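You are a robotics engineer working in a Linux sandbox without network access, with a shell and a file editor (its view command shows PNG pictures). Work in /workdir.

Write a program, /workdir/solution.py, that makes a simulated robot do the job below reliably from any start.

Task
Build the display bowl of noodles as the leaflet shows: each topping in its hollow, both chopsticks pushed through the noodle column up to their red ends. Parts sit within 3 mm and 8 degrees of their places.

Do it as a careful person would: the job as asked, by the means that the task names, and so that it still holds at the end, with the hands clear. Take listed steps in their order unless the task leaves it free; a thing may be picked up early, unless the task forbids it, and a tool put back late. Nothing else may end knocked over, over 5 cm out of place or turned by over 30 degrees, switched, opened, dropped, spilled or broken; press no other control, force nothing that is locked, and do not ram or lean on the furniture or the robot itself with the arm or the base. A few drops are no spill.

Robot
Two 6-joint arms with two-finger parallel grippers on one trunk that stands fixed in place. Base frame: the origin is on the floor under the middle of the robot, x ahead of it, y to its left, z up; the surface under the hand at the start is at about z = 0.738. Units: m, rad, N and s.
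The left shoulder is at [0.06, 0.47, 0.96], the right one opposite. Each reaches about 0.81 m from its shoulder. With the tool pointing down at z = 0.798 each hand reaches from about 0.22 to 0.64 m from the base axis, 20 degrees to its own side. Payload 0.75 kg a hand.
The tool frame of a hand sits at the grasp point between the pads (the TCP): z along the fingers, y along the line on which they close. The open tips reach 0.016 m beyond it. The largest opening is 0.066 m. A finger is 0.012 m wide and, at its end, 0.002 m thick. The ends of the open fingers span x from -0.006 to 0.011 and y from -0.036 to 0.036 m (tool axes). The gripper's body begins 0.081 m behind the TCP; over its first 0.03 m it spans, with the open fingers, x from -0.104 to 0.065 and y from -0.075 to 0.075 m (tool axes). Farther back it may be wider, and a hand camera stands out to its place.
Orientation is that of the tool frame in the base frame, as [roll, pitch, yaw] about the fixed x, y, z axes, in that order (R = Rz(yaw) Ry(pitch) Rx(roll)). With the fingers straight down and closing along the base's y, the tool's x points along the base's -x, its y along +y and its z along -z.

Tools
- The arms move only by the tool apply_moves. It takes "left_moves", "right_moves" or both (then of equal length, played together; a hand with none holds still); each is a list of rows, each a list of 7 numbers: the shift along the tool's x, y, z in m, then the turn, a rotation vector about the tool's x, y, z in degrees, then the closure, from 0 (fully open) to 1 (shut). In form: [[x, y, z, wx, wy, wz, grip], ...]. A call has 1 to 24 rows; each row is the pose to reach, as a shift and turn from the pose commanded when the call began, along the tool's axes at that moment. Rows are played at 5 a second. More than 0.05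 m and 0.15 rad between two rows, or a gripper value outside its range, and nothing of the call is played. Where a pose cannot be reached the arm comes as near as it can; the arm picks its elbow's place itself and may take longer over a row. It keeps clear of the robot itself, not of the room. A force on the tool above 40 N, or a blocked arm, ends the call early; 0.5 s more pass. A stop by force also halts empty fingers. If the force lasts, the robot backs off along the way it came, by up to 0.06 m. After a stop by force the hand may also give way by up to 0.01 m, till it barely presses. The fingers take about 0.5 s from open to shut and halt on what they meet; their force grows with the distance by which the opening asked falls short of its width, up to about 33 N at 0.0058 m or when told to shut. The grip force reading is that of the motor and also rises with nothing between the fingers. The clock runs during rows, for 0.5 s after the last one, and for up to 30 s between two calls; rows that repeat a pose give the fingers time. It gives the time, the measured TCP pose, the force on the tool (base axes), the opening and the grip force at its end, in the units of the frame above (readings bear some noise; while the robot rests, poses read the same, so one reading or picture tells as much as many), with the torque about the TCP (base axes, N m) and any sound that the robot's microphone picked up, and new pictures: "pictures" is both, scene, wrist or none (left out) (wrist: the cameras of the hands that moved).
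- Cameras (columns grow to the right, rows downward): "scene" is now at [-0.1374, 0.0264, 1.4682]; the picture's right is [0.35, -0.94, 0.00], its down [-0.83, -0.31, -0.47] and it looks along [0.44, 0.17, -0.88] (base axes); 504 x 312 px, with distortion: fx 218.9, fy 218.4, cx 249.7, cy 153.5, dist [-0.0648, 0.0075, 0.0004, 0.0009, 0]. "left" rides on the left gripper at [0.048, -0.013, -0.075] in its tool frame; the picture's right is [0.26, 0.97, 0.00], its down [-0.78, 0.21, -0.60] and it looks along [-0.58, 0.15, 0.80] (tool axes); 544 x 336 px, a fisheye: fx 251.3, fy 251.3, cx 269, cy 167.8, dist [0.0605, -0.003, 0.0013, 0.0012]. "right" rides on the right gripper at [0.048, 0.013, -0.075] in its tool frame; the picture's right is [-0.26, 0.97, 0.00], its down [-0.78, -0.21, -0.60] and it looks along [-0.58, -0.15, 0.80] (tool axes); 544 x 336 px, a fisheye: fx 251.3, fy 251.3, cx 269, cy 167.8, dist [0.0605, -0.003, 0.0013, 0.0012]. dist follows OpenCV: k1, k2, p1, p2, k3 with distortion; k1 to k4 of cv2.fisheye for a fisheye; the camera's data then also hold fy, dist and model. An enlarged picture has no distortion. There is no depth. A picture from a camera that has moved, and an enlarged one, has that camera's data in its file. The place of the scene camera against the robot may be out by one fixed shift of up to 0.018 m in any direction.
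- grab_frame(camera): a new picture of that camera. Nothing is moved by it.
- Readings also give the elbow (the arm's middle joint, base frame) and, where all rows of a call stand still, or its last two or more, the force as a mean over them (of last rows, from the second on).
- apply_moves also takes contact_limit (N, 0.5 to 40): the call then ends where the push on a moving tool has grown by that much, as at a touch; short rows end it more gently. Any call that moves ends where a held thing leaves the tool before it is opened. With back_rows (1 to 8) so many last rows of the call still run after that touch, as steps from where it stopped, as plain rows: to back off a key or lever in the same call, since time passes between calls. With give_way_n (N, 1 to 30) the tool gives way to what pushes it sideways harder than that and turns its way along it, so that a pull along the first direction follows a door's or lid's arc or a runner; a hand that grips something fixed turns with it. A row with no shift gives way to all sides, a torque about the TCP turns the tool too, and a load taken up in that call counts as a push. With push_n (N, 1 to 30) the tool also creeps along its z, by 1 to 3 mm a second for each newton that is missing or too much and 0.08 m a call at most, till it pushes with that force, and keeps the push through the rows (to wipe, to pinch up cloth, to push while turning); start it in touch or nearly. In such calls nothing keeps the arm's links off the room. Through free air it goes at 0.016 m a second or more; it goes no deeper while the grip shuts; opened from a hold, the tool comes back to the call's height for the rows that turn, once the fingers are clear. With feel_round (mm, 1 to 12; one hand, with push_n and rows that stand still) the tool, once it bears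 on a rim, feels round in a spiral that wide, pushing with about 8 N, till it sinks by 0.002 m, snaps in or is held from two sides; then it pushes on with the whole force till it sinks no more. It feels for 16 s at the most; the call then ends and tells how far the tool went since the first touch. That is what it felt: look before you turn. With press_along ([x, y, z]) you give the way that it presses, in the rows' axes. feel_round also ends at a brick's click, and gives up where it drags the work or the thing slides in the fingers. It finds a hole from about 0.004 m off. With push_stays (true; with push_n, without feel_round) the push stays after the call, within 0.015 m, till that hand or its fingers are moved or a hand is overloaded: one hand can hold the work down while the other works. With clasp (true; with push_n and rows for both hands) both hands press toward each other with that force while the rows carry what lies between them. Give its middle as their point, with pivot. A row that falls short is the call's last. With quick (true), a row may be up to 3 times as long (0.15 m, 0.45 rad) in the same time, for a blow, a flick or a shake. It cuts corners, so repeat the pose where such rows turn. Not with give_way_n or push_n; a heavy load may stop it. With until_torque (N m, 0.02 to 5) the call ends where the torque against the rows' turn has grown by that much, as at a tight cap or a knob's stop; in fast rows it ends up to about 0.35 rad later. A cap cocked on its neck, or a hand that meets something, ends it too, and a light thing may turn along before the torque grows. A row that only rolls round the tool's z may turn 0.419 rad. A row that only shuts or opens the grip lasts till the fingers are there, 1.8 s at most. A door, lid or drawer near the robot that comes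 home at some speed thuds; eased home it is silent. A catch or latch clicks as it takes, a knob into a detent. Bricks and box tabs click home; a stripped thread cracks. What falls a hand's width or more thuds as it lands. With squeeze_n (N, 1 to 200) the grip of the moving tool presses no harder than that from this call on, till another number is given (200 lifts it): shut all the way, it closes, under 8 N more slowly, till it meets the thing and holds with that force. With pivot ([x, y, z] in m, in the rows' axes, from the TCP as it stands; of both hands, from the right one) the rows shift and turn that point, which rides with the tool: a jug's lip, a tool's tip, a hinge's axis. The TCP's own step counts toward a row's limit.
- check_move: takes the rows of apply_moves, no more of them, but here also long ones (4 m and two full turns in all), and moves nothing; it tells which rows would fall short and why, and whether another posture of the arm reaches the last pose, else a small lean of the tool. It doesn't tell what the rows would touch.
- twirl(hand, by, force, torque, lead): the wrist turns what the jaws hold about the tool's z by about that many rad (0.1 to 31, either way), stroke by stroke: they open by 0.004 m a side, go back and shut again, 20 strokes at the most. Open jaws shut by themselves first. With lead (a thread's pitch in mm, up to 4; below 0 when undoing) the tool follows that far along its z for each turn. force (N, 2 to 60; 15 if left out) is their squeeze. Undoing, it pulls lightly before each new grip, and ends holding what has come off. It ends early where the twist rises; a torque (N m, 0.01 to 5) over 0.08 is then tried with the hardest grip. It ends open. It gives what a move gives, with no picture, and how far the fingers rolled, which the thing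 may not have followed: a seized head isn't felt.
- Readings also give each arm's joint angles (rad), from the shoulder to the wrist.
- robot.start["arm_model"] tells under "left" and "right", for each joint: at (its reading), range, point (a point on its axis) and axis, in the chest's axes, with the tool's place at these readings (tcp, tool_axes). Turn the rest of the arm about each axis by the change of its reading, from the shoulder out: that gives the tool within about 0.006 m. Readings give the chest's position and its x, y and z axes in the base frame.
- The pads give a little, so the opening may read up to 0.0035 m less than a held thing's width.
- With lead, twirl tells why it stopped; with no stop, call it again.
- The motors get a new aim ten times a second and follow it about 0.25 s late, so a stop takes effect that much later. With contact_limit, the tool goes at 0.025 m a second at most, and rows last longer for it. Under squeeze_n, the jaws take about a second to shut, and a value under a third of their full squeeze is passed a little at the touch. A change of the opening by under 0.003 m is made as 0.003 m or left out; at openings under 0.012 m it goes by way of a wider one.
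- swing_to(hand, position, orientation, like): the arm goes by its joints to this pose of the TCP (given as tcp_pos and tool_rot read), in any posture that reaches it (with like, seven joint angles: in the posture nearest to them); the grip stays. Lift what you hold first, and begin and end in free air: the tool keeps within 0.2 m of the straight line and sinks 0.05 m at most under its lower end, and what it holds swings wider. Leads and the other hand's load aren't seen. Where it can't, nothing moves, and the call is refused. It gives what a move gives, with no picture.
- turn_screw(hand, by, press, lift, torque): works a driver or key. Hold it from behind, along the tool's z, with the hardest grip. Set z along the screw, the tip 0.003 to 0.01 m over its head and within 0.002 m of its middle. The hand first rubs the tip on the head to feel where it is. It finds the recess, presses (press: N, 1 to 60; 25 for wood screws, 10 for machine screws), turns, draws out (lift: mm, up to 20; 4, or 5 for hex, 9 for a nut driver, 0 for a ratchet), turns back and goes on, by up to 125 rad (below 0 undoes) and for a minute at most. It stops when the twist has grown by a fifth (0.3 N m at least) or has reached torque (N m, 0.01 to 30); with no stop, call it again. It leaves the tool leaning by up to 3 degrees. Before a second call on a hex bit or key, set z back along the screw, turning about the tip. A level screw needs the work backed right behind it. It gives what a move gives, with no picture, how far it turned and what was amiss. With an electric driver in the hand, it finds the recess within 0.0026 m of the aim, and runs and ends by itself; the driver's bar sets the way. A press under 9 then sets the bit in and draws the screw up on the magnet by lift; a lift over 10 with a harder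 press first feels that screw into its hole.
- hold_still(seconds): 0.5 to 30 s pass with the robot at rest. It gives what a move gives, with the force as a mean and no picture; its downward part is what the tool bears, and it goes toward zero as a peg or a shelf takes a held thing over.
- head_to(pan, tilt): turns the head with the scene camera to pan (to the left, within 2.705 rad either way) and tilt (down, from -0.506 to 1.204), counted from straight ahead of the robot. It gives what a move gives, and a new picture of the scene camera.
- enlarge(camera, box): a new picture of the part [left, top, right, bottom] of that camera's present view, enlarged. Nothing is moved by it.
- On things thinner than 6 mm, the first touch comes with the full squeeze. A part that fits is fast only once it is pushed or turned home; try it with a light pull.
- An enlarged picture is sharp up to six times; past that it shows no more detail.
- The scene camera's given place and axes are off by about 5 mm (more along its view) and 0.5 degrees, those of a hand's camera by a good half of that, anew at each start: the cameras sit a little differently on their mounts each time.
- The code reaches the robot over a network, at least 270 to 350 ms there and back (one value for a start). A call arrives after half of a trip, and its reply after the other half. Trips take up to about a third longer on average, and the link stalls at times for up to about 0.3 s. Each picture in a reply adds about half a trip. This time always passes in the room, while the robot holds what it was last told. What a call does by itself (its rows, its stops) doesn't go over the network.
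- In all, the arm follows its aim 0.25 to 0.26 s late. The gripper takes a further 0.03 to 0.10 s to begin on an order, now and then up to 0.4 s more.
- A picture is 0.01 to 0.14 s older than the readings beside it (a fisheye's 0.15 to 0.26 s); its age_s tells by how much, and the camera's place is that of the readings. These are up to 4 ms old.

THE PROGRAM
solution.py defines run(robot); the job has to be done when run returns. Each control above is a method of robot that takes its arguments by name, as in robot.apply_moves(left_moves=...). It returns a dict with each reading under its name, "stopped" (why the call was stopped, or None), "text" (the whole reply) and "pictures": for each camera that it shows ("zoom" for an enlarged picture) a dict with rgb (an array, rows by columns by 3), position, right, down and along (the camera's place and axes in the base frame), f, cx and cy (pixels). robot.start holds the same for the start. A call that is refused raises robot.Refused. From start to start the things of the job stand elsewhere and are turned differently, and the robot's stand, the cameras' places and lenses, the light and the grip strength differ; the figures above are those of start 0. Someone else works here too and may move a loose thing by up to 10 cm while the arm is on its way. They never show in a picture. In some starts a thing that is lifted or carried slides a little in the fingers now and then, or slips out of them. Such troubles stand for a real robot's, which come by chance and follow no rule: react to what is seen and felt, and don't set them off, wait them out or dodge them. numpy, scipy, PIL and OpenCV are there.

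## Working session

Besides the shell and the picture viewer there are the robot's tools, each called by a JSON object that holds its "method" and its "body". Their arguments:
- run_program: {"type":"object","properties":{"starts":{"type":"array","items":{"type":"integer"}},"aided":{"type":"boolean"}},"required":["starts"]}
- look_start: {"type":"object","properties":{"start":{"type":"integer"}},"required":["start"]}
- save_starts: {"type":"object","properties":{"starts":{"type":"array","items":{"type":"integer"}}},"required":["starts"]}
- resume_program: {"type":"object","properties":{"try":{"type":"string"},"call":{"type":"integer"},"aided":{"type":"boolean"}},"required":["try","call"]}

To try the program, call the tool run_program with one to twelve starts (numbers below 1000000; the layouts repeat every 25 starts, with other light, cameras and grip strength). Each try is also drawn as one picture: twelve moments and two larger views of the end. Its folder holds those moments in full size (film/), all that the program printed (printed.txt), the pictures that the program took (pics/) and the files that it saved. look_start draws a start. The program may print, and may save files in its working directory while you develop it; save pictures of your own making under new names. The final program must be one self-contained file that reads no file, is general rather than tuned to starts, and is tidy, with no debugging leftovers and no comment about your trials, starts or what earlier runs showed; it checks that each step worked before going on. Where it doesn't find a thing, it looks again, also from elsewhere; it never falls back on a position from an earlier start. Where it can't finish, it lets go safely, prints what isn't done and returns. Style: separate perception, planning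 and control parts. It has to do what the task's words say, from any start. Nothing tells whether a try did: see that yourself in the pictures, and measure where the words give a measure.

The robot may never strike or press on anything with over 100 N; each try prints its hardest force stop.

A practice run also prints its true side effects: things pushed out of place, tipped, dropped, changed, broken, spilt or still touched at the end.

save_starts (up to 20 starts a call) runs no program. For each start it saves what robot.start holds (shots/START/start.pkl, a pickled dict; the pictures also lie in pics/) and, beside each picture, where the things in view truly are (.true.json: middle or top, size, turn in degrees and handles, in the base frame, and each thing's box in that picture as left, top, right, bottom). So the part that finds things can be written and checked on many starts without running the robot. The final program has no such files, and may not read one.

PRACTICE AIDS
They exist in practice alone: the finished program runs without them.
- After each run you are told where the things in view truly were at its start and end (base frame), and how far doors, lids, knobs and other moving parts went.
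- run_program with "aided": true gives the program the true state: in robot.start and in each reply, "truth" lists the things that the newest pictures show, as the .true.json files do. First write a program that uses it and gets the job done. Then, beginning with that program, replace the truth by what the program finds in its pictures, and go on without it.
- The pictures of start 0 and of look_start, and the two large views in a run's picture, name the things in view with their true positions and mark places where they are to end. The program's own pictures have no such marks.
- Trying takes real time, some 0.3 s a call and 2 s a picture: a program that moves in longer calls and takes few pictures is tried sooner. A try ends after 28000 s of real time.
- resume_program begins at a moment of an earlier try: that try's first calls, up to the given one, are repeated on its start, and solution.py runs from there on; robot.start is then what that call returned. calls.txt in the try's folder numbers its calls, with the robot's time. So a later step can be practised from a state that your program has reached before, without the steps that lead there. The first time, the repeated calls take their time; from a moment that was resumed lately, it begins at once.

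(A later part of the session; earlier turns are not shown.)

```bash
cd /workdir && cat src/25_*.py src/26_*.py src/27_*.py src/28_*.py src/30_*.py src/32_*.py
```

```text
# ======================================================================================
# The arms as a model
# ======================================================================================

SIDES = ('left', 'right')
MIRROR = {'left': -1.0, 'right': 1.0}
SHOULDER = {'left': np.array([0.06, 0.47, 0.96]), 'right': np.array([0.06, -0.47, 0.96])}
UPPER_ARM = np.array([0.05955, 0.0, 0.3])
FOREARM = 0.3
HAND = 0.1997
JOINT_LOW = np.array([-2.9, -1.7, 0.4, -2.9, 0.15, -3.0])
JOINT_HIGH = np.array([2.9, 1.2, 2.85, 2.9, 2.1, 3.0])


def arm_frames(side, joints):
    """The elbow's place and the tool's pose for any array of six joint angles."""
    q = np.moveaxis(np.asarray(joints, float), -1, 0)
    sign = MIRROR[side]
    upper = about(2, sign * q[0]) @ about(1, q[1])
    lower = upper @ about(1, q[2])
    elbow = SHOULDER[side] + upper @ UPPER_ARM
    tool = np.zeros(q.shape[1:] + (4, 4))
    tool[..., :3, :3] = lower @ about(2, sign * q[3]) @ about(1, q[4]) @ about(2, sign * q[5])
    tool[..., :3, 3] = elbow + FOREARM * lower[..., 2] + HAND * tool[..., :3, 2]
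    tool[..., 3, 3] = 1
    return elbow, tool


def forward(side, joints):
    return arm_frames(side, joints)[1]


def backward(side, tool):
    """The joint angles, elbow up and wrist bent down, of tool poses; stretched out beyond reach."""
    sign = MIRROR[side]
    wrist = tool[..., :3, 3] - HAND * tool[..., :3, 2] - SHOULDER[side]
    span, upper, crook = length(wrist), length(UPPER_ARM), np.arctan2(UPPER_ARM[0], UPPER_ARM[2])
    span = np.clip(span, 0.05, upper + FOREARM - 1 * MM)
    at_shoulder = np.arccos((upper ** 2 + span ** 2 - FOREARM ** 2) / (2 * upper * span))
    at_wrist = np.arccos((FOREARM ** 2 + span ** 2 - upper ** 2) / (2 * FOREARM * span))
    waist = np.arctan2(wrist[..., 1], wrist[..., 0])
    shoulder = np.arctan2(length(wrist[..., :2]), wrist[..., 2]) - at_shoulder - crook
    elbow = at_shoulder + at_wrist + crook
    rest = np.swapaxes(about(2, waist) @ about(1, shoulder + elbow), -1, -2) @ tool[..., :3, :3]
    return np.stack([sign * waist, shoulder, elbow, sign * np.arctan2(rest[..., 1, 2], rest[..., 0, 2]),
                     np.arccos(np.clip(rest[..., 2, 2], -1, 1)),
                     sign * np.arctan2(rest[..., 2, 1], -rest[..., 2, 0])], -1)


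def tool_pose(position, azimuth, lean=0.0, roll=0.0):
    """A tool that points down and leans toward the azimuth, rolled about its own axis."""
    return pose_of(position, about(2, azimuth) @ about(1, np.pi - lean) @ about(2, roll))


def read_tool(reply, side):
    return pose_of(reply[side + '_tcp_pos'], Rotation.from_euler('xyz', reply[side + '_tool_rot']).as_matrix())


def weight_levers(side, joints):
    """How hard the arm's weight bears on each joint, as a lever in metres."""
    elbow, tool = arm_frames(side, joints)
    wrist = tool[..., :3, 3] - HAND * tool[..., :3, 2]
    hand = tool[..., :3, 3] - 0.6 * HAND * tool[..., :3, 2]
    out = heading(MIRROR[side] * np.asarray(joints)[..., 0])
    elbow, wrist, hand = (((p - SHOULDER[side]) * out).sum(-1) for p in (elbow, wrist, hand))
    levers = np.zeros(np.shape(joints))
    levers[..., 1] = 0.4 * elbow + 0.2 * wrist + 0.4 * hand
    levers[..., 2] = 0.33 * (wrist - elbow) + 0.67 * (hand - elbow)
    levers[..., 4] = hand - wrist
    return levers


FULL_OPENING = 66 * MM
PAD = np.array([0.0, 0.0, 14.5 * MM])
FINGER_SECTIONS = ((16, -5, 5, 0, 0.7), (-14, -16.3, 10.6, 3.3, 15.4), (-56, -29, 25, 8, 29), (-81, -29, 25, 8, 29))


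def finger(sign, opening, sections=FINGER_SECTIONS):
    """A finger in the tool frame, from its sections: z, the span of x, and the span of y."""
    return Hull(np.array([[x, sign * (y + opening / MM / 2), z] for z, *xs, inner, outer in sections
                          for x in xs for y in (inner, outer)]) * MM)


def fingers(opening):
    return [finger(sign, opening, FINGER_SECTIONS[k:k + n]) for sign in (1, -1) for k, n in ((0, 2), (1, 3))]


def hand_body(side):
    """The gripper's body, its camera, its bracket and the wrist, in the tool frame."""
    low, high = sorted((-2 * MIRROR[side], 28 * MIRROR[side]))
    return [box((-42, -77, -118), (34, 77, -79)), box((28, low, -104), (64, high, -74)),
            box((-120, -26, -148), (-30, 26, -100)), box((-34, -34, -240), (34, 34, -116))]




@dataclass
class Sighting:
    """A thing's pose as a hand's camera saw it, and its pose as the head saw it."""
    side: str
    joints: np.ndarray
    in_camera: np.ndarray
    pose: np.ndarray
    error: np.ndarray


class ArmModel:
    """Where a hand truly is at given joint readings.

    The errors are those of the readings, of the sag under the arm's weight, and of the
    hand's seat on the wrist.
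    """
    LEEWAY = np.r_[np.full(3, 1.5 * DEG), np.full(3, 3 * DEG), np.full(6, 0.03), np.full(3, 3 * MM), np.full(3, 0.6 * DEG)]

    def __init__(self, side, mount):
        self.side, self.mount = side, mount
        self.adjust(np.eye(4), np.zeros(len(self.LEEWAY)))

    def adjust(self, base, errors):
        self.base, self.offsets, self.sag, self.seat = base, errors[:6], errors[6:12], step_pose(errors[12:])

    def tool(self, joints):
        true = joints + self.offsets + self.sag * weight_levers(self.side, joints)
        return self.base @ forward(self.side, true) @ self.seat

    def camera(self, joints):
        return self.tool(joints) @ self.mount

    def joints(self, tool):
        joints = backward(self.side, inverse(self.base) @ tool @ inverse(self.seat)) - self.offsets
        return wrap(joints - self.sag * weight_levers(self.side, joints))


class Calibration:
    """Fits the models of both arms, and their place under the head, to all sightings so far."""
    LEEWAY = np.r_[np.full(3, 12 * MM), np.full(3, 0.6 * DEG), ArmModel.LEEWAY, ArmModel.LEEWAY]

    def __init__(self, models, head):
        self.models, self.head = models, pose_of(head)
        self.sightings = []
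        self.values = np.zeros(len(self.LEEWAY))

    def apply(self, values):
        errors = values * self.LEEWAY
        base = self.head @ step_pose(errors[:6]) @ inverse(self.head)
        for side, part in zip(SIDES, np.split(errors[6:], 2)):
            self.models[side].adjust(base, part)

    def misses(self, values):
        self.apply(values)
        misses = [values]
        for side in SIDES:
            own = [(each.joints, each.in_camera, each.pose, each.error) for each in self.sightings if each.side == side]
            if own:
                joints, in_camera, pose, error = map(np.array, zip(*own))
                off = inverse(pose) @ self.models[side].camera(joints) @ in_camera
                misses.append((np.c_[off[:, :3, 3], turn_vector(off)] / error).ravel())
        return np.concatenate(misses)

    def add(self, sighting):
        self.sightings.append(sighting)
        self.values = least_squares(self.misses, self.values, loss='soft_l1', f_scale=2.0, max_nfev=25).x
        self.apply(self.values)
# ======================================================================================
# The scene as a model
# ======================================================================================

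@dataclass(eq=False)
class Thing:
    kind: Kind
    pose: np.ndarray

    @property
    def solids(self):
        return [(solid, self.pose) for solid in self.kind.shape.solids]

    @property
    def middle(self):
        return moved(self.pose, self.kind.shape.middle)

    @property
    def corners(self):
        return moved(self.pose, self.kind.shape.corners)

    def distance(self, spots):
        """How far spots lie from the thing, as seen from above."""
        outline, spots = outline_around(self.corners), np.asarray(spots)[..., :2]
        sides, offsets = np.roll(outline, -1, 0) - outline, spots[..., None, :] - outline
        shares = np.clip((offsets * sides).sum(-1) / ((sides ** 2).sum(-1) + 1e-12), 0, 1)
        return length(offsets - shares[..., None] * sides).min(-1) * (inside_by(outline, spots) < 0)


@dataclass
class Scene:
    """What is known of the table: its height, outline and colour, and what stands on it."""
    table: float
    bowl: np.ndarray
    top: np.ndarray = None
    tone: np.ndarray = None
    unseen: np.ndarray = None
    loose: list = field(default_factory=list)
    seated: dict = field(default_factory=dict)
    bowl_way: list = field(default_factory=list)

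    def in_bowl(self):
        return [Thing(seat.kind, self.bowl @ pose) for seat, pose in self.seated.items()]

    def host_of(self, seat):
        return self.bowl if seat.host is None else self.bowl @ self.seated[seat.host]

    def solids(self, without=(), bowl=True):
        things = [thing for thing in self.loose if thing not in without] + self.in_bowl() * bowl
        return [(solid, self.bowl) for solid in BOWL_SOLIDS * bowl] + [each for thing in things for each in thing.solids]

    def cover(self, view, more=()):
        """A test of which points of the bowl's surface a view does not show."""
        solids = self.solids(bowl=False) + [each for thing in self.in_bowl() + list(more) for each in thing.solids]
        hidden = in_the_way(solids, self.bowl[:3, 3], BOWL_RADIUS)
        return lambda _, points: hidden(view, points) | view.blocked(points)

    def screen(self, thing, reach=10 * MM):
        """A test of which points of a thing the other things hide from a view."""
        return in_the_way(self.solids([thing]), thing.middle, thing.kind.shape.radius + reach)

    def missing(self, kind):
        """How many things of a kind are neither in the bowl nor known to be on the table."""
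        return kind.count - sum(each.kind is kind for each in itertools.chain(self.loose, self.seated))


def in_the_way(solids, middle, radius):
    """A test of which points within a radius of a middle are hidden from a view by solids."""
    middles = np.reshape([moved(pose, solid.middle) for solid, pose in solids], (-1, 3))
    spans = radius + np.array([solid.radius for solid, _ in solids])

    def hidden(view, points):
        way, offsets = unit(middle - view.eye), middles - view.eye
        mask = np.zeros(points.shape[:-1], bool)
        for index in np.flatnonzero((length(np.cross(offsets, way)) < spans) & ((middles - middle) @ way < spans)):
            solid, back = solids[index][0], inverse(solids[index][1])
            mask |= solid.hides(moved(back, view.eye), moved(back, points), 0.5 * MM)
        return mask

    return hidden
# ======================================================================================
# Perception: pictures
# ======================================================================================

class View:
    """A picture with its lens, the camera's pose, and the solids that block its sight."""

    def __init__(self, picture, pose=None, blockers=()):
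        self.rgb = picture['rgb']
        self.focal = np.array([picture['f'], picture.get('fy', picture['f'])])
        self.centre = np.array([picture['cx'], picture['cy']])
        self.lens = picture.get('model')
        self.dist = picture.get('dist')
        self.size = np.array(self.rgb.shape[1::-1])
        self.pose = told_pose(picture) if pose is None else pose
        self.blockers = list(blockers)
        self._smooth, self._edges = {}, {}

    def pixels(self, points):
        """Where points given in the camera's frame show."""
        x, y, z = np.moveaxis(points, -1, 0)
        k = self.dist
        if self.lens == 'fisheye':
            off = np.hypot(x, y) + 1e-12
            angle = np.arctan2(off, z)
            gain = angle * np.polyval([k[3], k[2], k[1], k[0], 1], angle ** 2) / off
            return np.stack([x * gain, y * gain], -1) * self.focal + self.centre
        x, y = x / np.maximum(z, 1e-4), y / np.maximum(z, 1e-4)
        if self.lens == 'radial':
            square = np.minimum(x * x + y * y, 4.0)
            gain = np.polyval([k[4], k[1], k[0], 1], square)
            x, y = (x * gain + 2 * k[2] * x * y + k[3] * (square + 2 * x * x),
                    y * gain + 2 * k[3] * x * y + k[2] * (square + 2 * y * y))
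        return np.stack([x, y], -1) * self.focal + self.centre

    def project(self, points):
        return self.pixels(moved(inverse(self.pose), points))

    def rays(self, pixels):
        """Unit rays through pixels, in the camera's frame."""
        flat = (np.asarray(pixels, float) - self.centre) / self.focal
        if self.lens == 'fisheye':
            k = self.dist
            angle = off = length(flat) + 1e-12
            for _ in range(8):
                angle = off / np.polyval([k[3], k[2], k[1], k[0], 1], angle ** 2)
            return np.concatenate([flat * (np.sin(angle) / off)[..., None], np.cos(angle)[..., None]], -1)
        ray = np.concatenate([flat, np.ones(flat.shape[:-1] + (1,))], -1)
        for _ in range(8 if self.lens == 'radial' else 0):
            ray[..., :2] += (pixels - self.pixels(ray)) / self.focal
        return unit(ray)

    def on_level(self, pixels, z):
        """Where the rays through pixels meet a level plane."""
        ray = self.rays(pixels) @ self.pose[:3, :3].T
        return self.eye + ray * ((z - self.eye[2]) / np.minimum(ray[..., 2], -1e-3))[..., None]

    @property
    def eye(self):
        return self.pose[:3, 3]

    def pixel_size(self, point):
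        return length(point - self.eye) / self.focal[0]

    def framed(self, pixels, border=2):
        return ((pixels > border) & (pixels < self.size - 1 - border)).all(-1)

    def blocked(self, points, margin=1.0 * MM):
        """Whether points are hidden by the solids that ride with the camera."""
        local = moved(inverse(self.pose), points)
        hidden = np.zeros(local.shape[:-1], bool)
        for hull in self.blockers:
            hidden |= hull.hides(np.zeros(3), local, margin)
        return hidden

    def smooth(self, sigma):
        if sigma not in self._smooth:
            image = self.rgb.astype(np.float32)
            self._smooth[sigma] = cv2.GaussianBlur(image, (0, 0), sigma) if sigma else image
        return self._smooth[sigma]

    def edge_field(self, sigma):
        """For each pixel, the doubled angle across an edge as a vector that is long where it is clear."""
        if sigma not in self._edges:
            light = np.log(np.maximum(self.smooth(round(0.7 * sigma, 1)), 0) + 20)
            x, y = (cv2.Sobel(light, -1, *way) * sigma / 4 for way in ((1, 0), (0, 1)))
            terms = [each @ np.ones(3, np.float32) for each in (x * x - y * y, 2 * x * y, x * x + y * y)]
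            terms = cv2.GaussianBlur(np.dstack(terms), (0, 0), 0.6 * sigma)
            self._edges[sigma] = terms[..., :2] / (terms[..., 2:] + 0.06 ** 2)
        return self._edges[sigma]

    def colours(self, pixels, sigma=0, rough=False):
        """The colours at a two-dimensional array of pixels."""
        pixels = pixels.astype(np.float32)
        return cv2.remap(self.smooth(sigma), pixels[..., 0], pixels[..., 1],
                         cv2.INTER_LINEAR if rough else cv2.INTER_CUBIC, borderMode=cv2.BORDER_REPLICATE)


def told_pose(picture):
    """The camera's pose as the robot tells it."""
    axes = np.c_[picture['right'], picture['down'], picture['along']]
    return pose_of(picture['position'], Rotation.from_matrix(axes).as_matrix())


def mosaic(whole, tiles):
    """Joins enlarged parts of a view into one view, in the colours of the whole."""
    views = [View(tile, whole.pose) for tile in tiles]
    focal = np.mean([view.focal[0] for view in views])
    corners = np.vstack([(np.array([[0, 0], view.size - 1]) - view.centre) / view.focal for view in views]) * focal
    centre, size = -corners.min(0), np.ptp(corners, axis=0).astype(int)
    grid = np.stack(np.meshgrid(np.arange(size[0]), np.arange(size[1])), -1)
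    total, weight = np.zeros((size[1], size[0], 3), np.float32), np.zeros((size[1], size[0]), np.float32)
    for view in views:
        sparse = np.stack(np.meshgrid(*(np.arange(12, n - 12, 8) for n in view.size)), -1)
        wanted = whole.colours(whole.pixels(view.rays(sparse)), 1.0).reshape(-1, 3)
        shown = view.colours(sparse, round(1.2 * view.focal[0] / whole.focal[0], 1)).reshape(-1, 3)
        gain = np.median((wanted + 1) / (shown + 1), 0)
        pixels = (grid - centre) / focal * view.focal + view.centre
        share = np.clip(np.minimum(pixels, view.size - 1 - pixels).min(-1), 0, 12) ** 2
        total += view.colours(pixels) * (gain * share[..., None])
        weight += share
    rgb = total / np.maximum(weight, 1e-3)[..., None]
    return View({'rgb': rgb, 'f': focal, 'cx': centre[0], 'cy': centre[1]}, whole.pose)


# ======================================================================================
# Perception: fitting a known shape to the edges in pictures
# ======================================================================================

@dataclass
class Fit:
    """A pose, how well the picture bears it out, and its covariance."""
    pose: np.ndarray
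    support: float
    spread: np.ndarray = None

    def unless(self, rival):
        """This fit, unless a rival is clearly better."""
        return rival if rival.support > self.support + 0.05 else self


def shown_points(view, shape, pose, count=220, hidden=None):
    """Points on the lines of a shape that a view shows, with the lines' directions."""
    eye = moved(inverse(pose), view.eye)
    lines = shape.lines(eye)
    sizes = length(lines[:, 1] - lines[:, 0])
    ends = np.cumsum(sizes)
    for crowd in (3, 30):
        run = (np.arange(count * crowd) + 0.5) * ends[-1] / (count * crowd)
        line = np.searchsorted(ends, run)
        along = unit(lines[line, 1] - lines[line, 0])
        points = lines[line, 1] - along * (ends[line] - run)[:, None]
        placed = moved(pose, points)
        keep = view.framed(view.project(placed), 4) & ~view.blocked(placed)
        for solid in shape.solids:
            keep &= ~solid.hides(eye, points, -0.3 * MM)
        if hidden is not None:
            keep &= ~hidden(view, placed)
        if keep.sum() >= count:
            break
    chosen = np.flatnonzero(keep)[::max(1, keep.sum() // count)]
    return points[chosen], along[chosen]


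def across_lines(view, pose, points, along):
    """The pixels of points on lines, and the directions across those lines."""
    pixels = view.project(moved(pose, points))
    way = unit(view.project(moved(pose, points + 0.1 * MM * along)) - pixels)
    return pixels, np.c_[-way[:, 1], way[:, 0]]


def edge_peaks(view, pixels, across, reach):
    """The offsets and the strengths, from 0 to 1, of the edges across each pixel."""
    stride = max(1.0, reach / 12)
    steps = np.arange(-np.ceil(reach / stride) - 2, np.ceil(reach / stride) + 3) * stride
    sideways = np.c_[across[:, 1], -across[:, 0]]
    line = pixels[:, None] + across[:, None] * steps[:, None]
    sigma = round(0.8 * stride, 1)
    colours = np.mean([view.colours(line + sideways[:, None] * s * stride, sigma) for s in (-3, -1.5, 0, 1.5, 3)], 0)
    slope = length(colours[:, 2:] - colours[:, :-2])
    before, middle, after = slope[:, :-2], slope[:, 1:-1], slope[:, 2:]
    peak = (middle > before) & (middle >= after)
    offsets = steps[2:-2] + stride * peak * 0.5 * (after - before) / np.maximum(2 * middle - before - after, 1e-6)
    faint = 4.0 + 2.5 * np.percentile(slope, 30)
    rival = 0.35 * middle.max(1, keepdims=True)
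    return offsets, peak * middle ** 2 / (middle ** 2 + faint ** 2 + rival ** 2)


def fit_edges(views, shape, pose, leeway, reach=1.5 * MM, hidden=None, pivot=np.eye(4)):
    """Moves a shape onto the edges near it.

    The leeway is how far it may move, along and about the axes of a pivot in its own frame.
    """
    def stepped(step):
        return pivot @ step_pose(step) @ inverse(pivot)

    prior, nudges = pose, [stepped(step) for step in np.eye(6) * 1e-5]
    stiffness = np.diag(1 / np.square(leeway))
    for stage in (1.0, 0.5, 0.25, 0.0):
        sights = []
        for view in views:
            points, along = shown_points(view, shape, pose, hidden=hidden)
            if len(points) < 12:
                continue
            size = view.pixel_size(moved(pose, points.mean(0)))
            width = max(stage * reach / size, 4.0)
            pixels, across = across_lines(view, pose, points, along)
            sights.append((view, points, pixels, across, width, *edge_peaks(view, pixels, across, width)))
        if not sights:
            return Fit(pose, 0.0, np.diag(np.square(leeway)))
        for narrow in (0.6, 0.45, 0.35, 0.3, 0.25):
            normal, pull = stiffness.copy(), -stiffness @ step_between(prior @ pivot, pose @ pivot)
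            for view, points, pixels, across, width, offsets, strengths in sights:
                now, *nudged = (((view.project(moved(p, points)) - pixels) * across).sum(1)
                                for p in [pose] + [pose @ nudge for nudge in nudges])
                slopes = (np.array(nudged) - now).T / 1e-5
                miss = offsets - now[:, None]
                likely = strengths * np.exp(-0.5 * (miss / (narrow * width)) ** 2)
                share = likely / (likely.sum(1, keepdims=True) + 0.25)
                trust = 0.1 / (narrow * width) ** 2
                normal += trust * (slopes.T * share.sum(1)) @ slopes
                pull += trust * slopes.T @ (share * miss).sum(1)
            pose = pose @ stepped(np.linalg.solve(normal, pull))
    support = np.mean([agreement(view, shape, pose, hidden) for view, *_ in sights])
    return Fit(pose, support, np.linalg.inv(normal))


def edge_scores(view, shape, pose, shifts, blur, hidden=None):
    """How well, up to 1, a shape's lines run along the edges of a view at each of many shifts.

    Lines that run in a rare direction count for more.
    """
    points, along = shown_points(view, shape, pose, 110 if shape.radius < 50 * MM else 220, hidden)
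    if len(points) < 12:
        return np.zeros(len(shifts))
    _, (x, y) = np.moveaxis(across_lines(view, pose, points, along), -1, 1)
    sigma = 1.4 ** max(0, round(np.log(blur / view.pixel_size(pose[:3, 3])) / np.log(1.4)))
    pixels = view.project(moved(pose, points) + shifts[:, None]).astype(np.float32)
    edges = cv2.remap(view.edge_field(sigma), pixels, None, cv2.INTER_LINEAR)
    weight = ((np.outer(x, x) + np.outer(y, y)) ** 16).sum(1) ** -0.6
    return (edges[..., 0] @ (weight * (x * x - y * y)) + edges[..., 1] @ (weight * 2 * x * y)) / weight.sum()


def agreement(view, shape, pose, hidden=None):
    return float(edge_scores(view, shape, pose, np.zeros((1, 3)), 0.25 * MM, hidden)[0])


def shift_grid(reach, step, axes):
    """Shifts within a reach along some axes."""
    run = np.arange(-round(reach / step), round(reach / step) + 1) * step
    grid = np.array(list(itertools.product(run, repeat=len(axes))))
    return grid[length(grid) <= reach * 1.01] @ np.asarray(axes)


def search_edges(views, shape, poses, shifts, blur, leeway, hidden=None, keep=3, pivot=np.eye(4)):
    """Tries poses at many shifts, fits the most promising ones and gives the best fit."""
    scores = np.array([sum(edge_scores(view, shape, pose, shifts, blur, hidden) for view in views) for pose in poses])
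    fits = []
    for index in np.argsort(-scores.max(1))[:keep]:
        start = shifted(poses[index], shifts[scores[index].argmax()])
        fits.append(fit_edges(views, shape, start, leeway, 3 * blur, hidden, pivot))
    return max(fits, key=lambda fit: fit.support)
```

```bash
cd /workdir && cat src/34_*.py src/38_*.py src/40_*.py
```

```text
# ======================================================================================
# Perception: the bowl
# ======================================================================================

def flat_grid(half, step):
    """Points of a square grid in the plane z = 0; rows run along y and columns along x."""
    run = np.arange(-round(half / step), round(half / step) + 1) * step
    return np.stack([*np.meshgrid(run, run), np.zeros((len(run), len(run)))], -1)


def flat_picture(view, pose, half, step):
    """A view laid flat on the plane z = 0 of a pose, and where it shows that plane."""
    pixels = view.project(moved(pose, flat_grid(half, step)))
    blur = 0.45 * step / view.pixel_size(pose[:3, 3])
    return view.colours(pixels, round(blur, 1) if blur > 0.6 else 0), view.framed(pixels)


def hollows_picture(half, step):
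    """Where the bowl has hollows, on the grid of flat_picture."""
    picture = np.zeros(flat_grid(half, step).shape[:2], np.uint8)
    for each in HOLLOWS:
        corners = (each.outline * MM / step + round(half / step)) * 16
        cv2.fillConvexPoly(picture, np.round(corners).astype(np.int32), 255, cv2.LINE_AA, 4)
    return picture / np.float32(255)


def match_turned(picture, pattern, step, yaws):
    """The best score, and the pose in a flat picture, of a pattern tried at many yaws."""
    middle = (len(pattern) - 1) / 2
    found = []
    for yaw in yaws:
        turned = cv2.warpAffine(pattern, cv2.getRotationMatrix2D((middle, middle), -yaw / DEG, 1), pattern.shape)
        _, score, _, corner = cv2.minMaxLoc(cv2.matchTemplate(picture, turned, cv2.TM_CCORR_NORMED))
        found.append((score, flat_pose(*(np.array(corner) + middle - (len(picture) - 1) / 2) * step, 0, yaw)))
    return max(found, key=lambda pair: pair[0])


def fine_detail(image, valid, low, high):
    """An image without its grain and its shading, with even contrast; zero where not valid."""
    weight = valid.astype(np.float32)

    def mean(values, sigma):
        return cv2.GaussianBlur(values * weight, (0, 0), sigma) / (cv2.GaussianBlur(weight, (0, 0), sigma) + 1e-4)

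    detail = mean(image, low) - mean(image, high)
    return weight * detail / np.sqrt(mean(detail ** 2, 2 * high) + 9.0)


def spot_empty_bowl(view, height):
    """The rough pose of the bowl, by the dark hollows in its surface."""
    step, middle = 3 * MM, flat_pose(0.47, 0, height, 0)
    picture, valid = flat_picture(view, middle, 0.5, step)
    inside = length(flat_grid(BOWL_RADIUS, step)) < BOWL_RADIUS - 3 * MM
    pattern = fine_detail(-100 * hollows_picture(BOWL_RADIUS, step), inside, 1.0, 8)
    detail = fine_detail(picture[..., 0], valid, 1.0, 8) + np.float32(0.05)
    score, pose = match_turned(detail, pattern, step, np.arange(0, 360, 4) * DEG)
    return Fit(middle @ pose, score)


def fit_empty_bowl(views, rough):
    """The exact pose of the bowl, by the edges of its hollows."""
    leeway = np.r_[np.full(3, 20 * MM), 1 * DEG, 1 * DEG, 5 * DEG]
    fit = fit_edges(views, BOWL, rough, leeway, 7 * MM)
    return fit_edges(views, BOWL, fit.pose, leeway, 2 * MM)


class Noodles:
    """The pattern on the bowl's surface as a map, by which any camera can place the bowl."""
    HALF = 128 * MM
    STAGES = ((1.0 * MM, 20), (0.4 * MM, 14))

    def __init__(self, views, bowl):
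        self.maps = []
        for step, _ in self.STAGES:
            layers = [self.flatten(view, bowl, step) for view in views]
            count = np.maximum(sum(valid for _, valid in layers), 1)
            self.maps.append((sum(detail for detail, _ in layers) / count).astype(np.float32))

    def flatten(self, view, bowl, step, covered=None, beyond=0.0):
        half = self.HALF + beyond
        picture, valid = flat_picture(view, bowl, half, step)
        if not beyond:
            valid &= length(flat_grid(half, step)) < NOODLE_RADIUS
        if step < 0.5 * MM:
            valid &= cv2.dilate(hollows_picture(half, step), np.ones((3, 3))) < 0.01
        if covered is not None:
            hidden = covered(view, moved(bowl, flat_grid(half, 2 * MM))).astype(np.float32)
            valid &= cv2.resize(hidden, valid.shape) < 0.01
        green = picture[..., 1]
        return fine_detail(green, valid, max(0.8, 0.5 * MM / step), 2.5 * MM / step + 1).astype(np.float32), valid

    def matches(self, view, bowl, stage, reach, covered):
        """Spots on the map, and the pixels at which the view shows them."""
        step, size = self.STAGES[stage]
        known, span = self.maps[stage], int(np.ceil(reach / step)) + 1
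        seen, valid = self.flatten(view, bowl, step, covered, span * step if stage == 0 else 0.0)
        if stage:
            seen, valid = np.pad(seen, span), np.pad(valid, span)
        spots, shifts = [], []
        for row, column in itertools.product(range(size, len(known) - size, size), repeat=2):
            patch = known[row - size:row + size + 1, column - size:column + size + 1]
            window = np.s_[row - size:row + size + 2 * span + 1, column - size:column + size + 2 * span + 1]
            if (patch != 0).mean() < 0.6 or valid[window].mean() < (0.5 if stage else 0.2):
                continue
            scores = cv2.matchTemplate(seen[window] + np.float32(0.01), patch, cv2.TM_CCORR_NORMED)
            _, best, _, (x, y) = cv2.minMaxLoc(scores)
            if best < (0.65 if stage else 0.5) or not 0 < min(x, y) <= max(x, y) < 2 * span:
                continue
            slope_y, slope_x = np.gradient(scores[y - 1:y + 2, x - 1:x + 2])
            cross = (slope_x[2, 1] - slope_x[0, 1]) / 2
            bend = np.array([[scores[y, x - 1] + scores[y, x + 1] - 2 * best, cross],
                             [cross, scores[y - 1, x] + scores[y + 1, x] - 2 * best]])
            fraction = -np.linalg.solve(bend - 1e-6 * np.eye(2), [slope_x[1, 1], slope_y[1, 1]])
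            if np.abs(fraction).max() < 1:
                spots.append((np.array([column, row]) - (len(known) - 1) / 2) * step)
                shifts.append((np.array([x, y]) - span + fraction) * step)
        return np.reshape(spots, (-1, 2)), np.reshape(shifts, (-1, 2))

    def locate(self, view, bowl, leeway, reach=3 * MM, covered=None):
        """The bowl's pose from a guess; the support is the number of spots that agree."""
        prior, agreed, spread = bowl, 0, None
        rounds = [(0, reach, 3 * MM), (0, 6 * MM, 1.2 * MM)] * (reach > 4 * MM)
        for stage, span, slack in rounds + [(1, 3.5 * MM, 0.8 * MM), (1, 1.2 * MM, 0.35 * MM)]:
            spots, shifts = self.matches(view, bowl, stage, span, covered)
            if len(spots) < 5:
                return Fit(prior, 0)
            _, good = cv2.estimateAffinePartial2D(spots / MM, (spots + shifts) / MM, ransacReprojThreshold=slack / MM)
            good = good.ravel() > 0
            if good.sum() < 5:
                return Fit(prior, 0)
            spots, shown, guess = at_height(spots, 0), moved(bowl, at_height(spots + shifts, 0)), bowl
            if stage:
                good[:] = True

            def misses(step):
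                pose = guess @ step_pose(step)
                off = np.cross(unit(moved(pose, spots[good]) - view.eye), shown[good] - view.eye)
                return np.r_[off.ravel() / (0.4 * slack), step_between(prior, pose) / leeway]

            result = least_squares(misses, np.zeros(6), loss='cauchy', x_scale=[MM] * 3 + [DEG] * 3, max_nfev=20)
            bowl = guess @ step_pose(result.x)
            agreed = int((length(result.fun[:-6].reshape(-1, 3)) < 2).sum())
            spread = np.linalg.inv(result.jac.T @ result.jac + 1e-9 * np.eye(6))
        return Fit(bowl, agreed, spread)

    def spot(self, view, near, reach):
        """The rough pose of the bowl, turned any way, within a reach of where it was."""
        step = self.STAGES[0][0]
        seen, _ = self.flatten(view, near, step, beyond=reach)
        score, pose = match_turned(seen + np.float32(0.05), self.maps[0], step, np.arange(0, 360, 2) * DEG)
        return Fit(near @ pose, score)




# ======================================================================================
# Perception: taking pictures with the head and with the hands
# ======================================================================================

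def box_around(whole, points, aspect, least):
    """The box of a given aspect, within a view, that shows points."""
    pixels = whole.project(points)
    low, high = pixels.min(0), pixels.max(0)
    width = min(max(high[0] - low[0], (high[1] - low[1]) * aspect, least), whole.size[0], whole.size[1] * aspect)
    size = np.array([width, width / aspect]).astype(int)
    corner = np.clip((low + high - size) / 2, 0, whole.size - size).astype(int)
    return [*corner.tolist(), *(corner + size).tolist()]


def bounds(shape, pose, margin):
    return moved(pose, box_corners(shape.corners.min(0) - margin, shape.corners.max(0) + margin))


def across_sight(view, point):
    """Two axes across the line of sight to a point."""
    first = unit(np.cross(point - view.eye, view.pose[:3, 1]))
    return np.array([first, unit(np.cross(point - view.eye, first))])


def fingertips(opening, signs=(1, -1)):
    return Shape([finger(sign, opening, FINGER_SECTIONS[:2]) for sign in signs])


def fit_fingertips(view, opening):
    """Where a view in the tool frame shows the fingertips; the support is that of the worse one."""
    def root(pose):
        return lambda _, points: moved(inverse(pose), points)[:, 2] < -11 * MM

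    starts = [pose_of(unit(PAD - view.eye) * deeper * MM) for deeper in range(-14, 15, 2)]
    shifts = shift_grid(10 * MM, 0.7 * MM, across_sight(view, PAD))
    start = max(starts, key=lambda pose: edge_scores(view, fingertips(opening), pose, shifts, 0.6 * MM, root(pose)).max())
    leeway = np.r_[np.full(3, 3 * MM), np.full(3, 0.3 * DEG)]
    pose = search_edges([view], fingertips(opening), [start], shifts, 0.6 * MM, leeway, root(start)).pose
    return Fit(pose, min(agreement(view, fingertips(opening, [sign]), pose, root(pose)) for sign in (1, -1)))


def find_seated(views, seat, home, hidden):
    """The fit of a part within the play of its seat."""
    rocking = seat.rocking
    tilts = shift_grid(rocking, rocking / 3, FLAT_AXES) if rocking > 1 * DEG else np.zeros((1, 3))
    starts = [home @ pose_of(rotation=turn(tilt)) for tilt in tilts]
    leeway = np.r_[np.full(3, 0.5 * MM), rocking / 2, rocking / 2, 2 * DEG]
    return search_edges(views, seat.kind.shape, starts, shift_grid(1 * MM, 0.5 * MM, FLAT_AXES), 0.5 * MM, leeway, hidden)


def find_column(view, scene, things=()):
    """The pose of the column, which leans in its socket or shifts with the bowl when it is pushed."""
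    column = scene.bowl @ scene.seated[SOCKET]
    others = [thing for thing in scene.in_bowl() + list(things) if thing.kind is not COLUMN]
    solids = [(BOWL_SOLIDS[0], scene.bowl)] + [each for thing in others for each in thing.solids]
    starts = [column @ pose_of(rotation=about(1, lean * DEG)) for lean in range(-5, 6)]
    leeway = np.r_[2 * MM, 2 * MM, 0.5 * MM, 0.5 * DEG, 1 * DEG, 1 * DEG]
    fit = search_edges([view], COLUMN.shape, starts, shift_grid(8 * MM, 0.7 * MM, FLAT_AXES), 0.6 * MM, leeway,
                       in_the_way(solids, column[:3, 3], COLUMN.height))
    if fit.support < 0.35:
        raise Trouble('the noodle column does not stand in its socket')
    return fit.pose


def find_threaded(view, scene, home):
    """The fit of a chopstick that lies in the column, at its home or short of it."""
    starts = [home @ pose_of(rotation=turn(tilt)) for tilt in shift_grid(4 * DEG, 0.8 * DEG, np.eye(3)[1:])]
    leeway = np.r_[3 * MM, 0.5 * MM, 0.5 * MM, np.full(3, 1 * DEG)]
    hidden = scene.screen(Thing(CHOPSTICK, home), 60 * MM)
    return search_edges([view], CHOPSTICK.shape, starts, np.outer(np.arange(-2, 60, 0.5) * MM, home[:3, 0]), 0.6 * MM, leeway, hidden)


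def find_askew(views, thing, hidden):
    """The fit of a thing that may lie tilted and a little off, from two views or more."""
    shape, middle = thing.kind.shape, pose_of(thing.kind.shape.middle)
    step = min(3 * MM / shape.radius, 8 * DEG)
    starts = [thing.pose @ middle @ pose_of(rotation=turn(tilt)) @ inverse(middle) for tilt in shift_grid(2 * step, step, FLAT_AXES)]
    leeway = np.r_[np.full(3, 5 * MM), np.full(3, 5 * DEG)]
    return search_edges(views, shape, starts, shift_grid(7 * MM, 1 * MM, np.eye(3)), 0.8 * MM, leeway, hidden, pivot=middle)


class Head:
    """Looks over the table with the head camera, which stays where it is first turned."""
    ASPECT = 126 / 78
    BOWL_LEEWAY = np.r_[50 * MM, 50 * MM, 0.5 * MM, 0.1 * DEG, 0.1 * DEG, 10 * DEG]

    def __init__(self, robot):
        self.robot, self.lens = robot, robot.start['pictures']['scene']
        robot.head_to(pan=0.0, tilt=0.85)
        robot.hold_still(seconds=0.5)
        self.pose = None
        self.noodles = None

    def whole(self):
        return View(self.robot.grab_frame(camera='scene')['pictures']['scene'], self.pose)

    def enlarged(self, box):
        return self.robot.enlarge(camera='scene', box=box)['pictures']['zoom']

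    def look(self, points, solids=()):
        """An enlarged view of points, past the solids of a hand."""
        box = box_around(View(self.lens, self.pose), points, self.ASPECT, 60)
        blockers = [Hull(moved(inverse(self.pose) @ pose, solid.corners)) for solid, pose in solids]
        return View(self.enlarged(box), self.pose, blockers)

    def first_look(self):
        """Finds the empty bowl, levels the camera by it and maps its surface; gives the scene."""
        whole = self.whole()
        rough = spot_empty_bowl(whole, 0.81).pose
        halves = [rough[:3, 3] + at_height(rectangle(0.16, 0.26) + [x, 0], 0) for x in (-0.05, 0.05)]
        views = [View(self.enlarged(box_around(whole, half, self.ASPECT, 60)), whole.pose) for half in halves]
        fit = fit_empty_bowl(views, rough)
        if fit.support < 0.3:
            raise Trouble('the bowl is not to be seen')
        self.noodles = Noodles(views, fit.pose)
        bowl = flat_pose(*fit.pose[:3, 3], yaw_of(fit.pose))
        self.pose = bowl @ inverse(fit.pose) @ whole.pose
        return Scene(bowl[2, 3] - SURFACE_HEIGHT, bowl)

    def table_view(self, whole, table):
        """A sharp view of all the table within the arms' reach."""
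        tiles = []
        for near, far, side, high in ((0.17, 0.46, 0.66, 0.02), (0.42, 0.78, 0.62, 0.13)):
            pixels = whole.project(box_corners((near, -side, table), (far, side, table + high)))
            low, high = np.maximum(pixels.min(0), 0), np.minimum(pixels.max(0), whole.size)
            height = max(78, high[1] - low[1] - 10)
            width = height * self.ASPECT
            top = np.clip((low[1] + high[1] - height) / 2, 0, whole.size[1] - height)
            for left in np.linspace(low[0], high[0] - width, int(np.ceil((high[0] - low[0] - 8) / (width - 8)))):
                tiles.append(self.enlarged([int(left), int(top), int(left + width), int(top + height)]))
        return mosaic(whole, tiles)

    def find_bowl(self, scene, whole=None):
        """Finds the bowl again, by its rim and then by its noodles."""
        whole = whole or self.whole()
        for reach in (0.0, 0.16):
            near = scene.bowl
            if reach:
                near = search_edges([whole], RIM, [near], shift_grid(reach, 4 * MM, FLAT_AXES), 3 * MM, self.BOWL_LEEWAY).pose
            view = self.look(moved(near, at_height(ring(BOWL_RADIUS + 15 * MM), 0)))
            for guess in (near, self.noodles.spot(view, near, 50 * MM).pose):
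                fit = self.noodles.locate(view, guess, self.BOWL_LEEWAY, 8 * MM, replace(scene, bowl=guess).cover(view))
                if fit.support >= 25:
                    scene.bowl = flat_pose(*fit.pose[:2, 3], scene.bowl[2, 3], yaw_of(fit.pose))
                    return view
        raise Trouble('the bowl is not to be seen')

    def survey(self, scene):
        """Brings the scene up to date with all that the head can see."""
        whole = self.whole()
        if scene.top is not None:
            self.find_bowl(scene, whole)
        chart = TableMap(self.table_view(whole, scene.table), scene.table, rectangle(0.3, 0.7) + [0.47, scene.bowl[1, 3]])
        if scene.top is None:
            scene.top, scene.tone = chart.outline(chart.bare), chart.tone
            poses = [flat_pose(0.78, scene.bowl[1, 3], scene.table, yaw * DEG) for yaw in range(-20, 21, 4)]
            leeway = np.r_[20 * MM, 20 * MM, 1 * MM, 0.1 * DEG, 0.1 * DEG, 6 * DEG]
            board = search_edges([whole], LEAFLET.shape, poses, shift_grid(0.24, 8 * MM, FLAT_AXES), 5 * MM, leeway)
            scene.loose.append(Thing(LEAFLET, board.pose))
        spots = chart.points[::10, ::10].reshape(-1, 3)
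        in_reach = np.min([length((spots - SHOULDER[side])[:, :2]) for side in SIDES], 0) < 0.75
        scene.unseen = spots[in_reach & (inside_by(scene.top, spots) > -30 * MM)]
        update_scene(scene, chart)


class HandEye:
    """Looks at things with a hand's camera."""

    def __init__(self, robot, arm):
        self.robot, self.arm = robot, arm
        self.lens = robot.start['pictures'][arm.side]

    def look(self, points, least=70):
        """An enlarged view of points."""
        model = self.arm.model
        pose = model.camera(self.arm.joints)
        picture = self.robot.enlarge(camera=self.arm.side, box=box_around(View(self.lens, pose), points, 1.0, least))
        back = inverse(model.mount)
        blockers = [Hull(moved(back, hull.corners)) for hull in fingers(self.arm.opening)]
        return View(picture['pictures']['zoom'], pose, blockers)

    def find_fingers(self):
        """Corrects the camera's place on the hand by where it shows the fingertips."""
        model, opening = self.arm.model, self.arm.opening
        view = self.look(bounds(fingertips(opening), self.arm.tool, 9 * MM))
        view.pose, view.blockers = model.mount, []
        fit = fit_fingertips(view, opening)
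        if fit.support > 0.65:
            model.mount = inverse(fit.pose) @ model.mount
        return fit.support > 0.65

    def sighting(self, view, seen, known, error):
        return Sighting(self.arm.side, self.arm.joints, inverse(view.pose) @ seen, known, np.array(error))

    def find_bowl(self, view, noodles, scene, reach, held=(), level=False):
        """The bowl's pose by its noodles, or None; once the arm is known, so are the bowl's height and level."""
        leeway = np.r_[np.full(3, reach), np.full(3, 1 * DEG + 1.5 * reach)]
        if level:
            leeway[2:5] = 0.8 * MM, 0.3 * DEG, 0.3 * DEG
        fit = noodles.locate(view, scene.bowl, leeway, reach, scene.cover(view, held))
        return fit if fit.support >= 14 else None

    def find_standing(self, view, thing, scene, reach):
        """The fit of a thing that stands within a reach of where it is thought to be."""
        kind, shape = thing.kind, thing.kind.shape
        hidden = scene.screen(thing, reach)
        leeway = np.r_[reach, reach, 4 * MM, 0.7 * DEG, 0.7 * DEG, 15 * DEG]
        step = 2.5 * MM / kind.radius
        turns = [thing.pose @ pose_of(shape.middle) @ flat_pose(0, 0, 0, k * step) @ pose_of(-shape.middle) for k in (-1, 0, 1)]
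        starts = [shifted(pose, unit(thing.middle - view.eye) * deeper) for pose in turns for deeper in (-6 * MM, 0, 6 * MM)]
        across = across_sight(view, thing.middle)
        fit = search_edges([view], shape, starts, shift_grid(reach, 1 * MM, across), 0.8 * MM, leeway, hidden)
        if kind in TOPPINGS:
            yaws = np.arange(0, 2 * np.pi / kind.looks, 1.2 * MM / kind.radius)
            turned = search_edges([view], shape, [fit.pose @ flat_pose(0, 0, 0, yaw) for yaw in yaws],
                                  shift_grid(1.5 * MM, 0.5 * MM, across), 0.4 * MM, leeway, hidden)
            fit = max(fit, turned, key=lambda each: each.support)
        return fit

    def find_held(self, views, kind, pose, reach, hidden=None):
        """The fit of a part between the fingers, where it can shift along the pads and swivel."""
        def fit(swivels, reach):
            starts = [pad @ pose_of(rotation=about(1, angle)) @ inverse(pad) @ pose for angle in swivels]
            leeway = np.r_[reach, 1 * MM, reach, 1 * DEG, 2 * DEG, 2 * DEG]
            shifts = shift_grid(reach, 0.7 * MM, pad[:3, [0, 2]].T)
            return search_edges(views, kind.shape, starts, shifts, 0.6 * MM, leeway, hidden, pivot=inverse(pose) @ pad)

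        pad, step = self.arm.tool @ pose_of(PAD), min(2 * MM / kind.shape.radius, 4 * DEG)
        best = fit([0], reach).unless(fit(np.arange(-4, 5) * step, reach + 2 * MM))
        return best if best.support > 0.65 else best.unless(fit(np.arange(-24 * DEG, 25 * DEG, step), 12 * MM))


# ======================================================================================
# Planning: room to move in
# ======================================================================================

class Relief:
    """The heights of solids on a square grid, with each solid widened by a margin."""

    def __init__(self, solids, floor, middle, half, step, margin):
        self.corner, self.step = np.asarray(middle)[:2] - half, step
        run = np.arange(int(2 * half / step) + 1) * step
        self.heights = np.full((len(run), len(run)), float(floor))
        for solid, pose in solids:
            corners = moved(pose, solid.corners)
            low = np.clip((corners.min(0)[:2] - margin - self.corner) / step, 0, len(run)).astype(int)
            high = np.clip((corners.max(0)[:2] + margin - self.corner) / step + 2, 0, len(run)).astype(int)
            if (high <= low).any():
                continue
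            planes = solid.planes @ inverse(pose)
            x, y = self.corner[0] + run[low[0]:high[0], None, None], self.corner[1] + run[low[1]:high[1], None]
            room = margin * length(planes[:, :2]) - planes[:, 3] - x * planes[:, 0] - y * planes[:, 1]
            up = planes[:, 2] > -1e-6
            top = (room[..., up] / np.maximum(planes[up, 2], 1e-6)).min(-1)
            bottom = (room[..., ~up] / planes[~up, 2]).max(-1)
            window = self.heights[low[0]:high[0], low[1]:high[1]]
            np.maximum(window, np.where(top > bottom, np.minimum(top, corners[:, 2].max()), floor), out=window)

    def over(self, points):
        """How high the solids stand over points."""
        cells = np.clip((points[..., :2] - self.corner) / self.step + 0.5, 0, len(self.heights) - 1).astype(int)
        return self.heights[cells[..., 0], cells[..., 1]] - points[..., 2]

    def lift(self, poses, points):
        """How far points that ride with each of many poses have to rise to clear the solids."""
        return self.over(points @ np.swapaxes(poses[..., :3, :3], -1, -2) + poses[..., None, :3, 3]).max(-1)


def table_relief(scene, margin, bowl=True):
    return Relief(scene.solids(bowl=bowl), scene.table, (0.4, 0.0), 0.9, 4 * MM, margin)


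@lru_cache(maxsize=None)
def fingertip_points(opening_in_mm):
    return skin(fingers(opening_in_mm * MM)[::2], 3.5 * MM)


@lru_cache(maxsize=None)
def hand_points(side, opening_in_mm):
    return skin(fingers(opening_in_mm * MM)[1::2] + hand_body(side), 18 * MM)


def travel_path(model, start, goal, relief, points, gap):
    """Joint angles that take the points up, over all that is in the way, and down to a goal."""
    end = model.joints(goal)
    share = np.linspace(0, 1, 60)
    tools = model.tool(start + (end - start) * share[:, None])
    direct = tools[0, 2, 3] + (tools[-1, 2, 3] - tools[0, 2, 3]) * share
    heights = np.maximum(tools[:, 2, 3] + relief.lift(tools, points) + gap, direct)
    heights = np.minimum(np.maximum.accumulate(heights), np.maximum.accumulate(heights[::-1])[::-1])
    run = np.r_[0, np.cumsum(length(np.diff(tools[:, :2, 3], axis=0)))]
    heights = (heights - 0.8 * np.maximum(np.abs(run[:, None] - run) - 20 * MM, 0)).max(1)
    heights = np.r_[np.linspace(direct[0], heights[0], 10), heights, np.linspace(heights[-1], direct[-1], 10)]
    tools = np.concatenate([tools[[0] * 10], tools, tools[[-1] * 10]])
    tools[:, 2, 3] = heights
    return np.clip(np.unwrap(model.joints(tools), axis=0), np.minimum(JOINT_LOW, start), np.maximum(JOINT_HIGH, start))


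def viewpoints(model, relief, target, gap):
    """Tool poses from which a hand's camera looks down at a target, the handiest first."""
    toward = target - SHOULDER[model.side]
    azimuth = np.arctan2(toward[1], toward[0])
    tools = []
    for aside, lean, roll, far in itertools.product((-0.9, 0, 0.9), (-0.45, -0.2, 0.05, 0.3), np.arange(-2.7, 2.8, 0.45),
                                                    (0.19, 0.24, 0.3, 0.37)):
        tool = tool_pose((0, 0, 0), azimuth + aside, lean, roll)
        camera = tool @ model.mount
        if camera[2, 2] < -0.62:
            tools.append((shifted(tool, target - far * camera[:3, 2] - camera[:3, 3]), 14 * far + 4 * camera[2, 2]))
    tools, costs = map(np.array, zip(*tools))
    costs += posture_costs(model, tools)
    points = np.vstack([hand_points(model.side, 66), fingertip_points(66)[::9]])
    costs[relief.lift(tools, points) > -gap] = np.inf
    sights = target + np.linspace(0.1, 1, 12)[:, None, None] * ((tools @ model.mount)[:, :3, 3] - target)
    costs += 4 * (relief.over(sights) > 0).any(0)
    order = np.argsort(costs)[:np.isfinite(costs).sum()]
    return tools[order], costs[order]


def second_viewpoint(model, relief, tool, target):
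    """A tool pose near a given one from which the hand's camera sees a target from another side."""
    way = unit((tool @ model.mount)[:3, 3] - target)
    tools = np.array([pose_of(target, turn(22 * DEG * unit(np.cross(way, side)))) @ shifted(tool, way * back - target)
                      for side in at_height(ring(1, 12), 0) for back in (0, 20 * MM, 50 * MM)])
    eyes = (tools @ model.mount)[:, :3, 3] - target
    lifts = np.maximum(relief.lift(tools, np.vstack([hand_points(model.side, 50), fingertip_points(30)[::5]])), 0)
    costs = np.minimum(posture_costs(model, tools), 50) + 300 * lifts + 10 * length(eyes) - 3 * unit(eyes)[:, 2]
    return shifted(tools, UP * lifts[:, None])[costs.argmin()]


def varied_viewpoints(model, relief, target, count):
    """Viewpoints that differ as much as they can in each joint."""
    tools, costs = viewpoints(model, relief, target, 55 * MM)
    joints = model.joints(tools) * [2, 2, 2, 2, 2, 0.7]
    chosen = [0] if len(tools) else []
    while 0 < len(chosen) < min(count, len(tools)):
        chosen.append(np.argmax(length(joints[:, None] - joints[chosen]).min(1) - 0.4 * costs))
    return tools[chosen]
```

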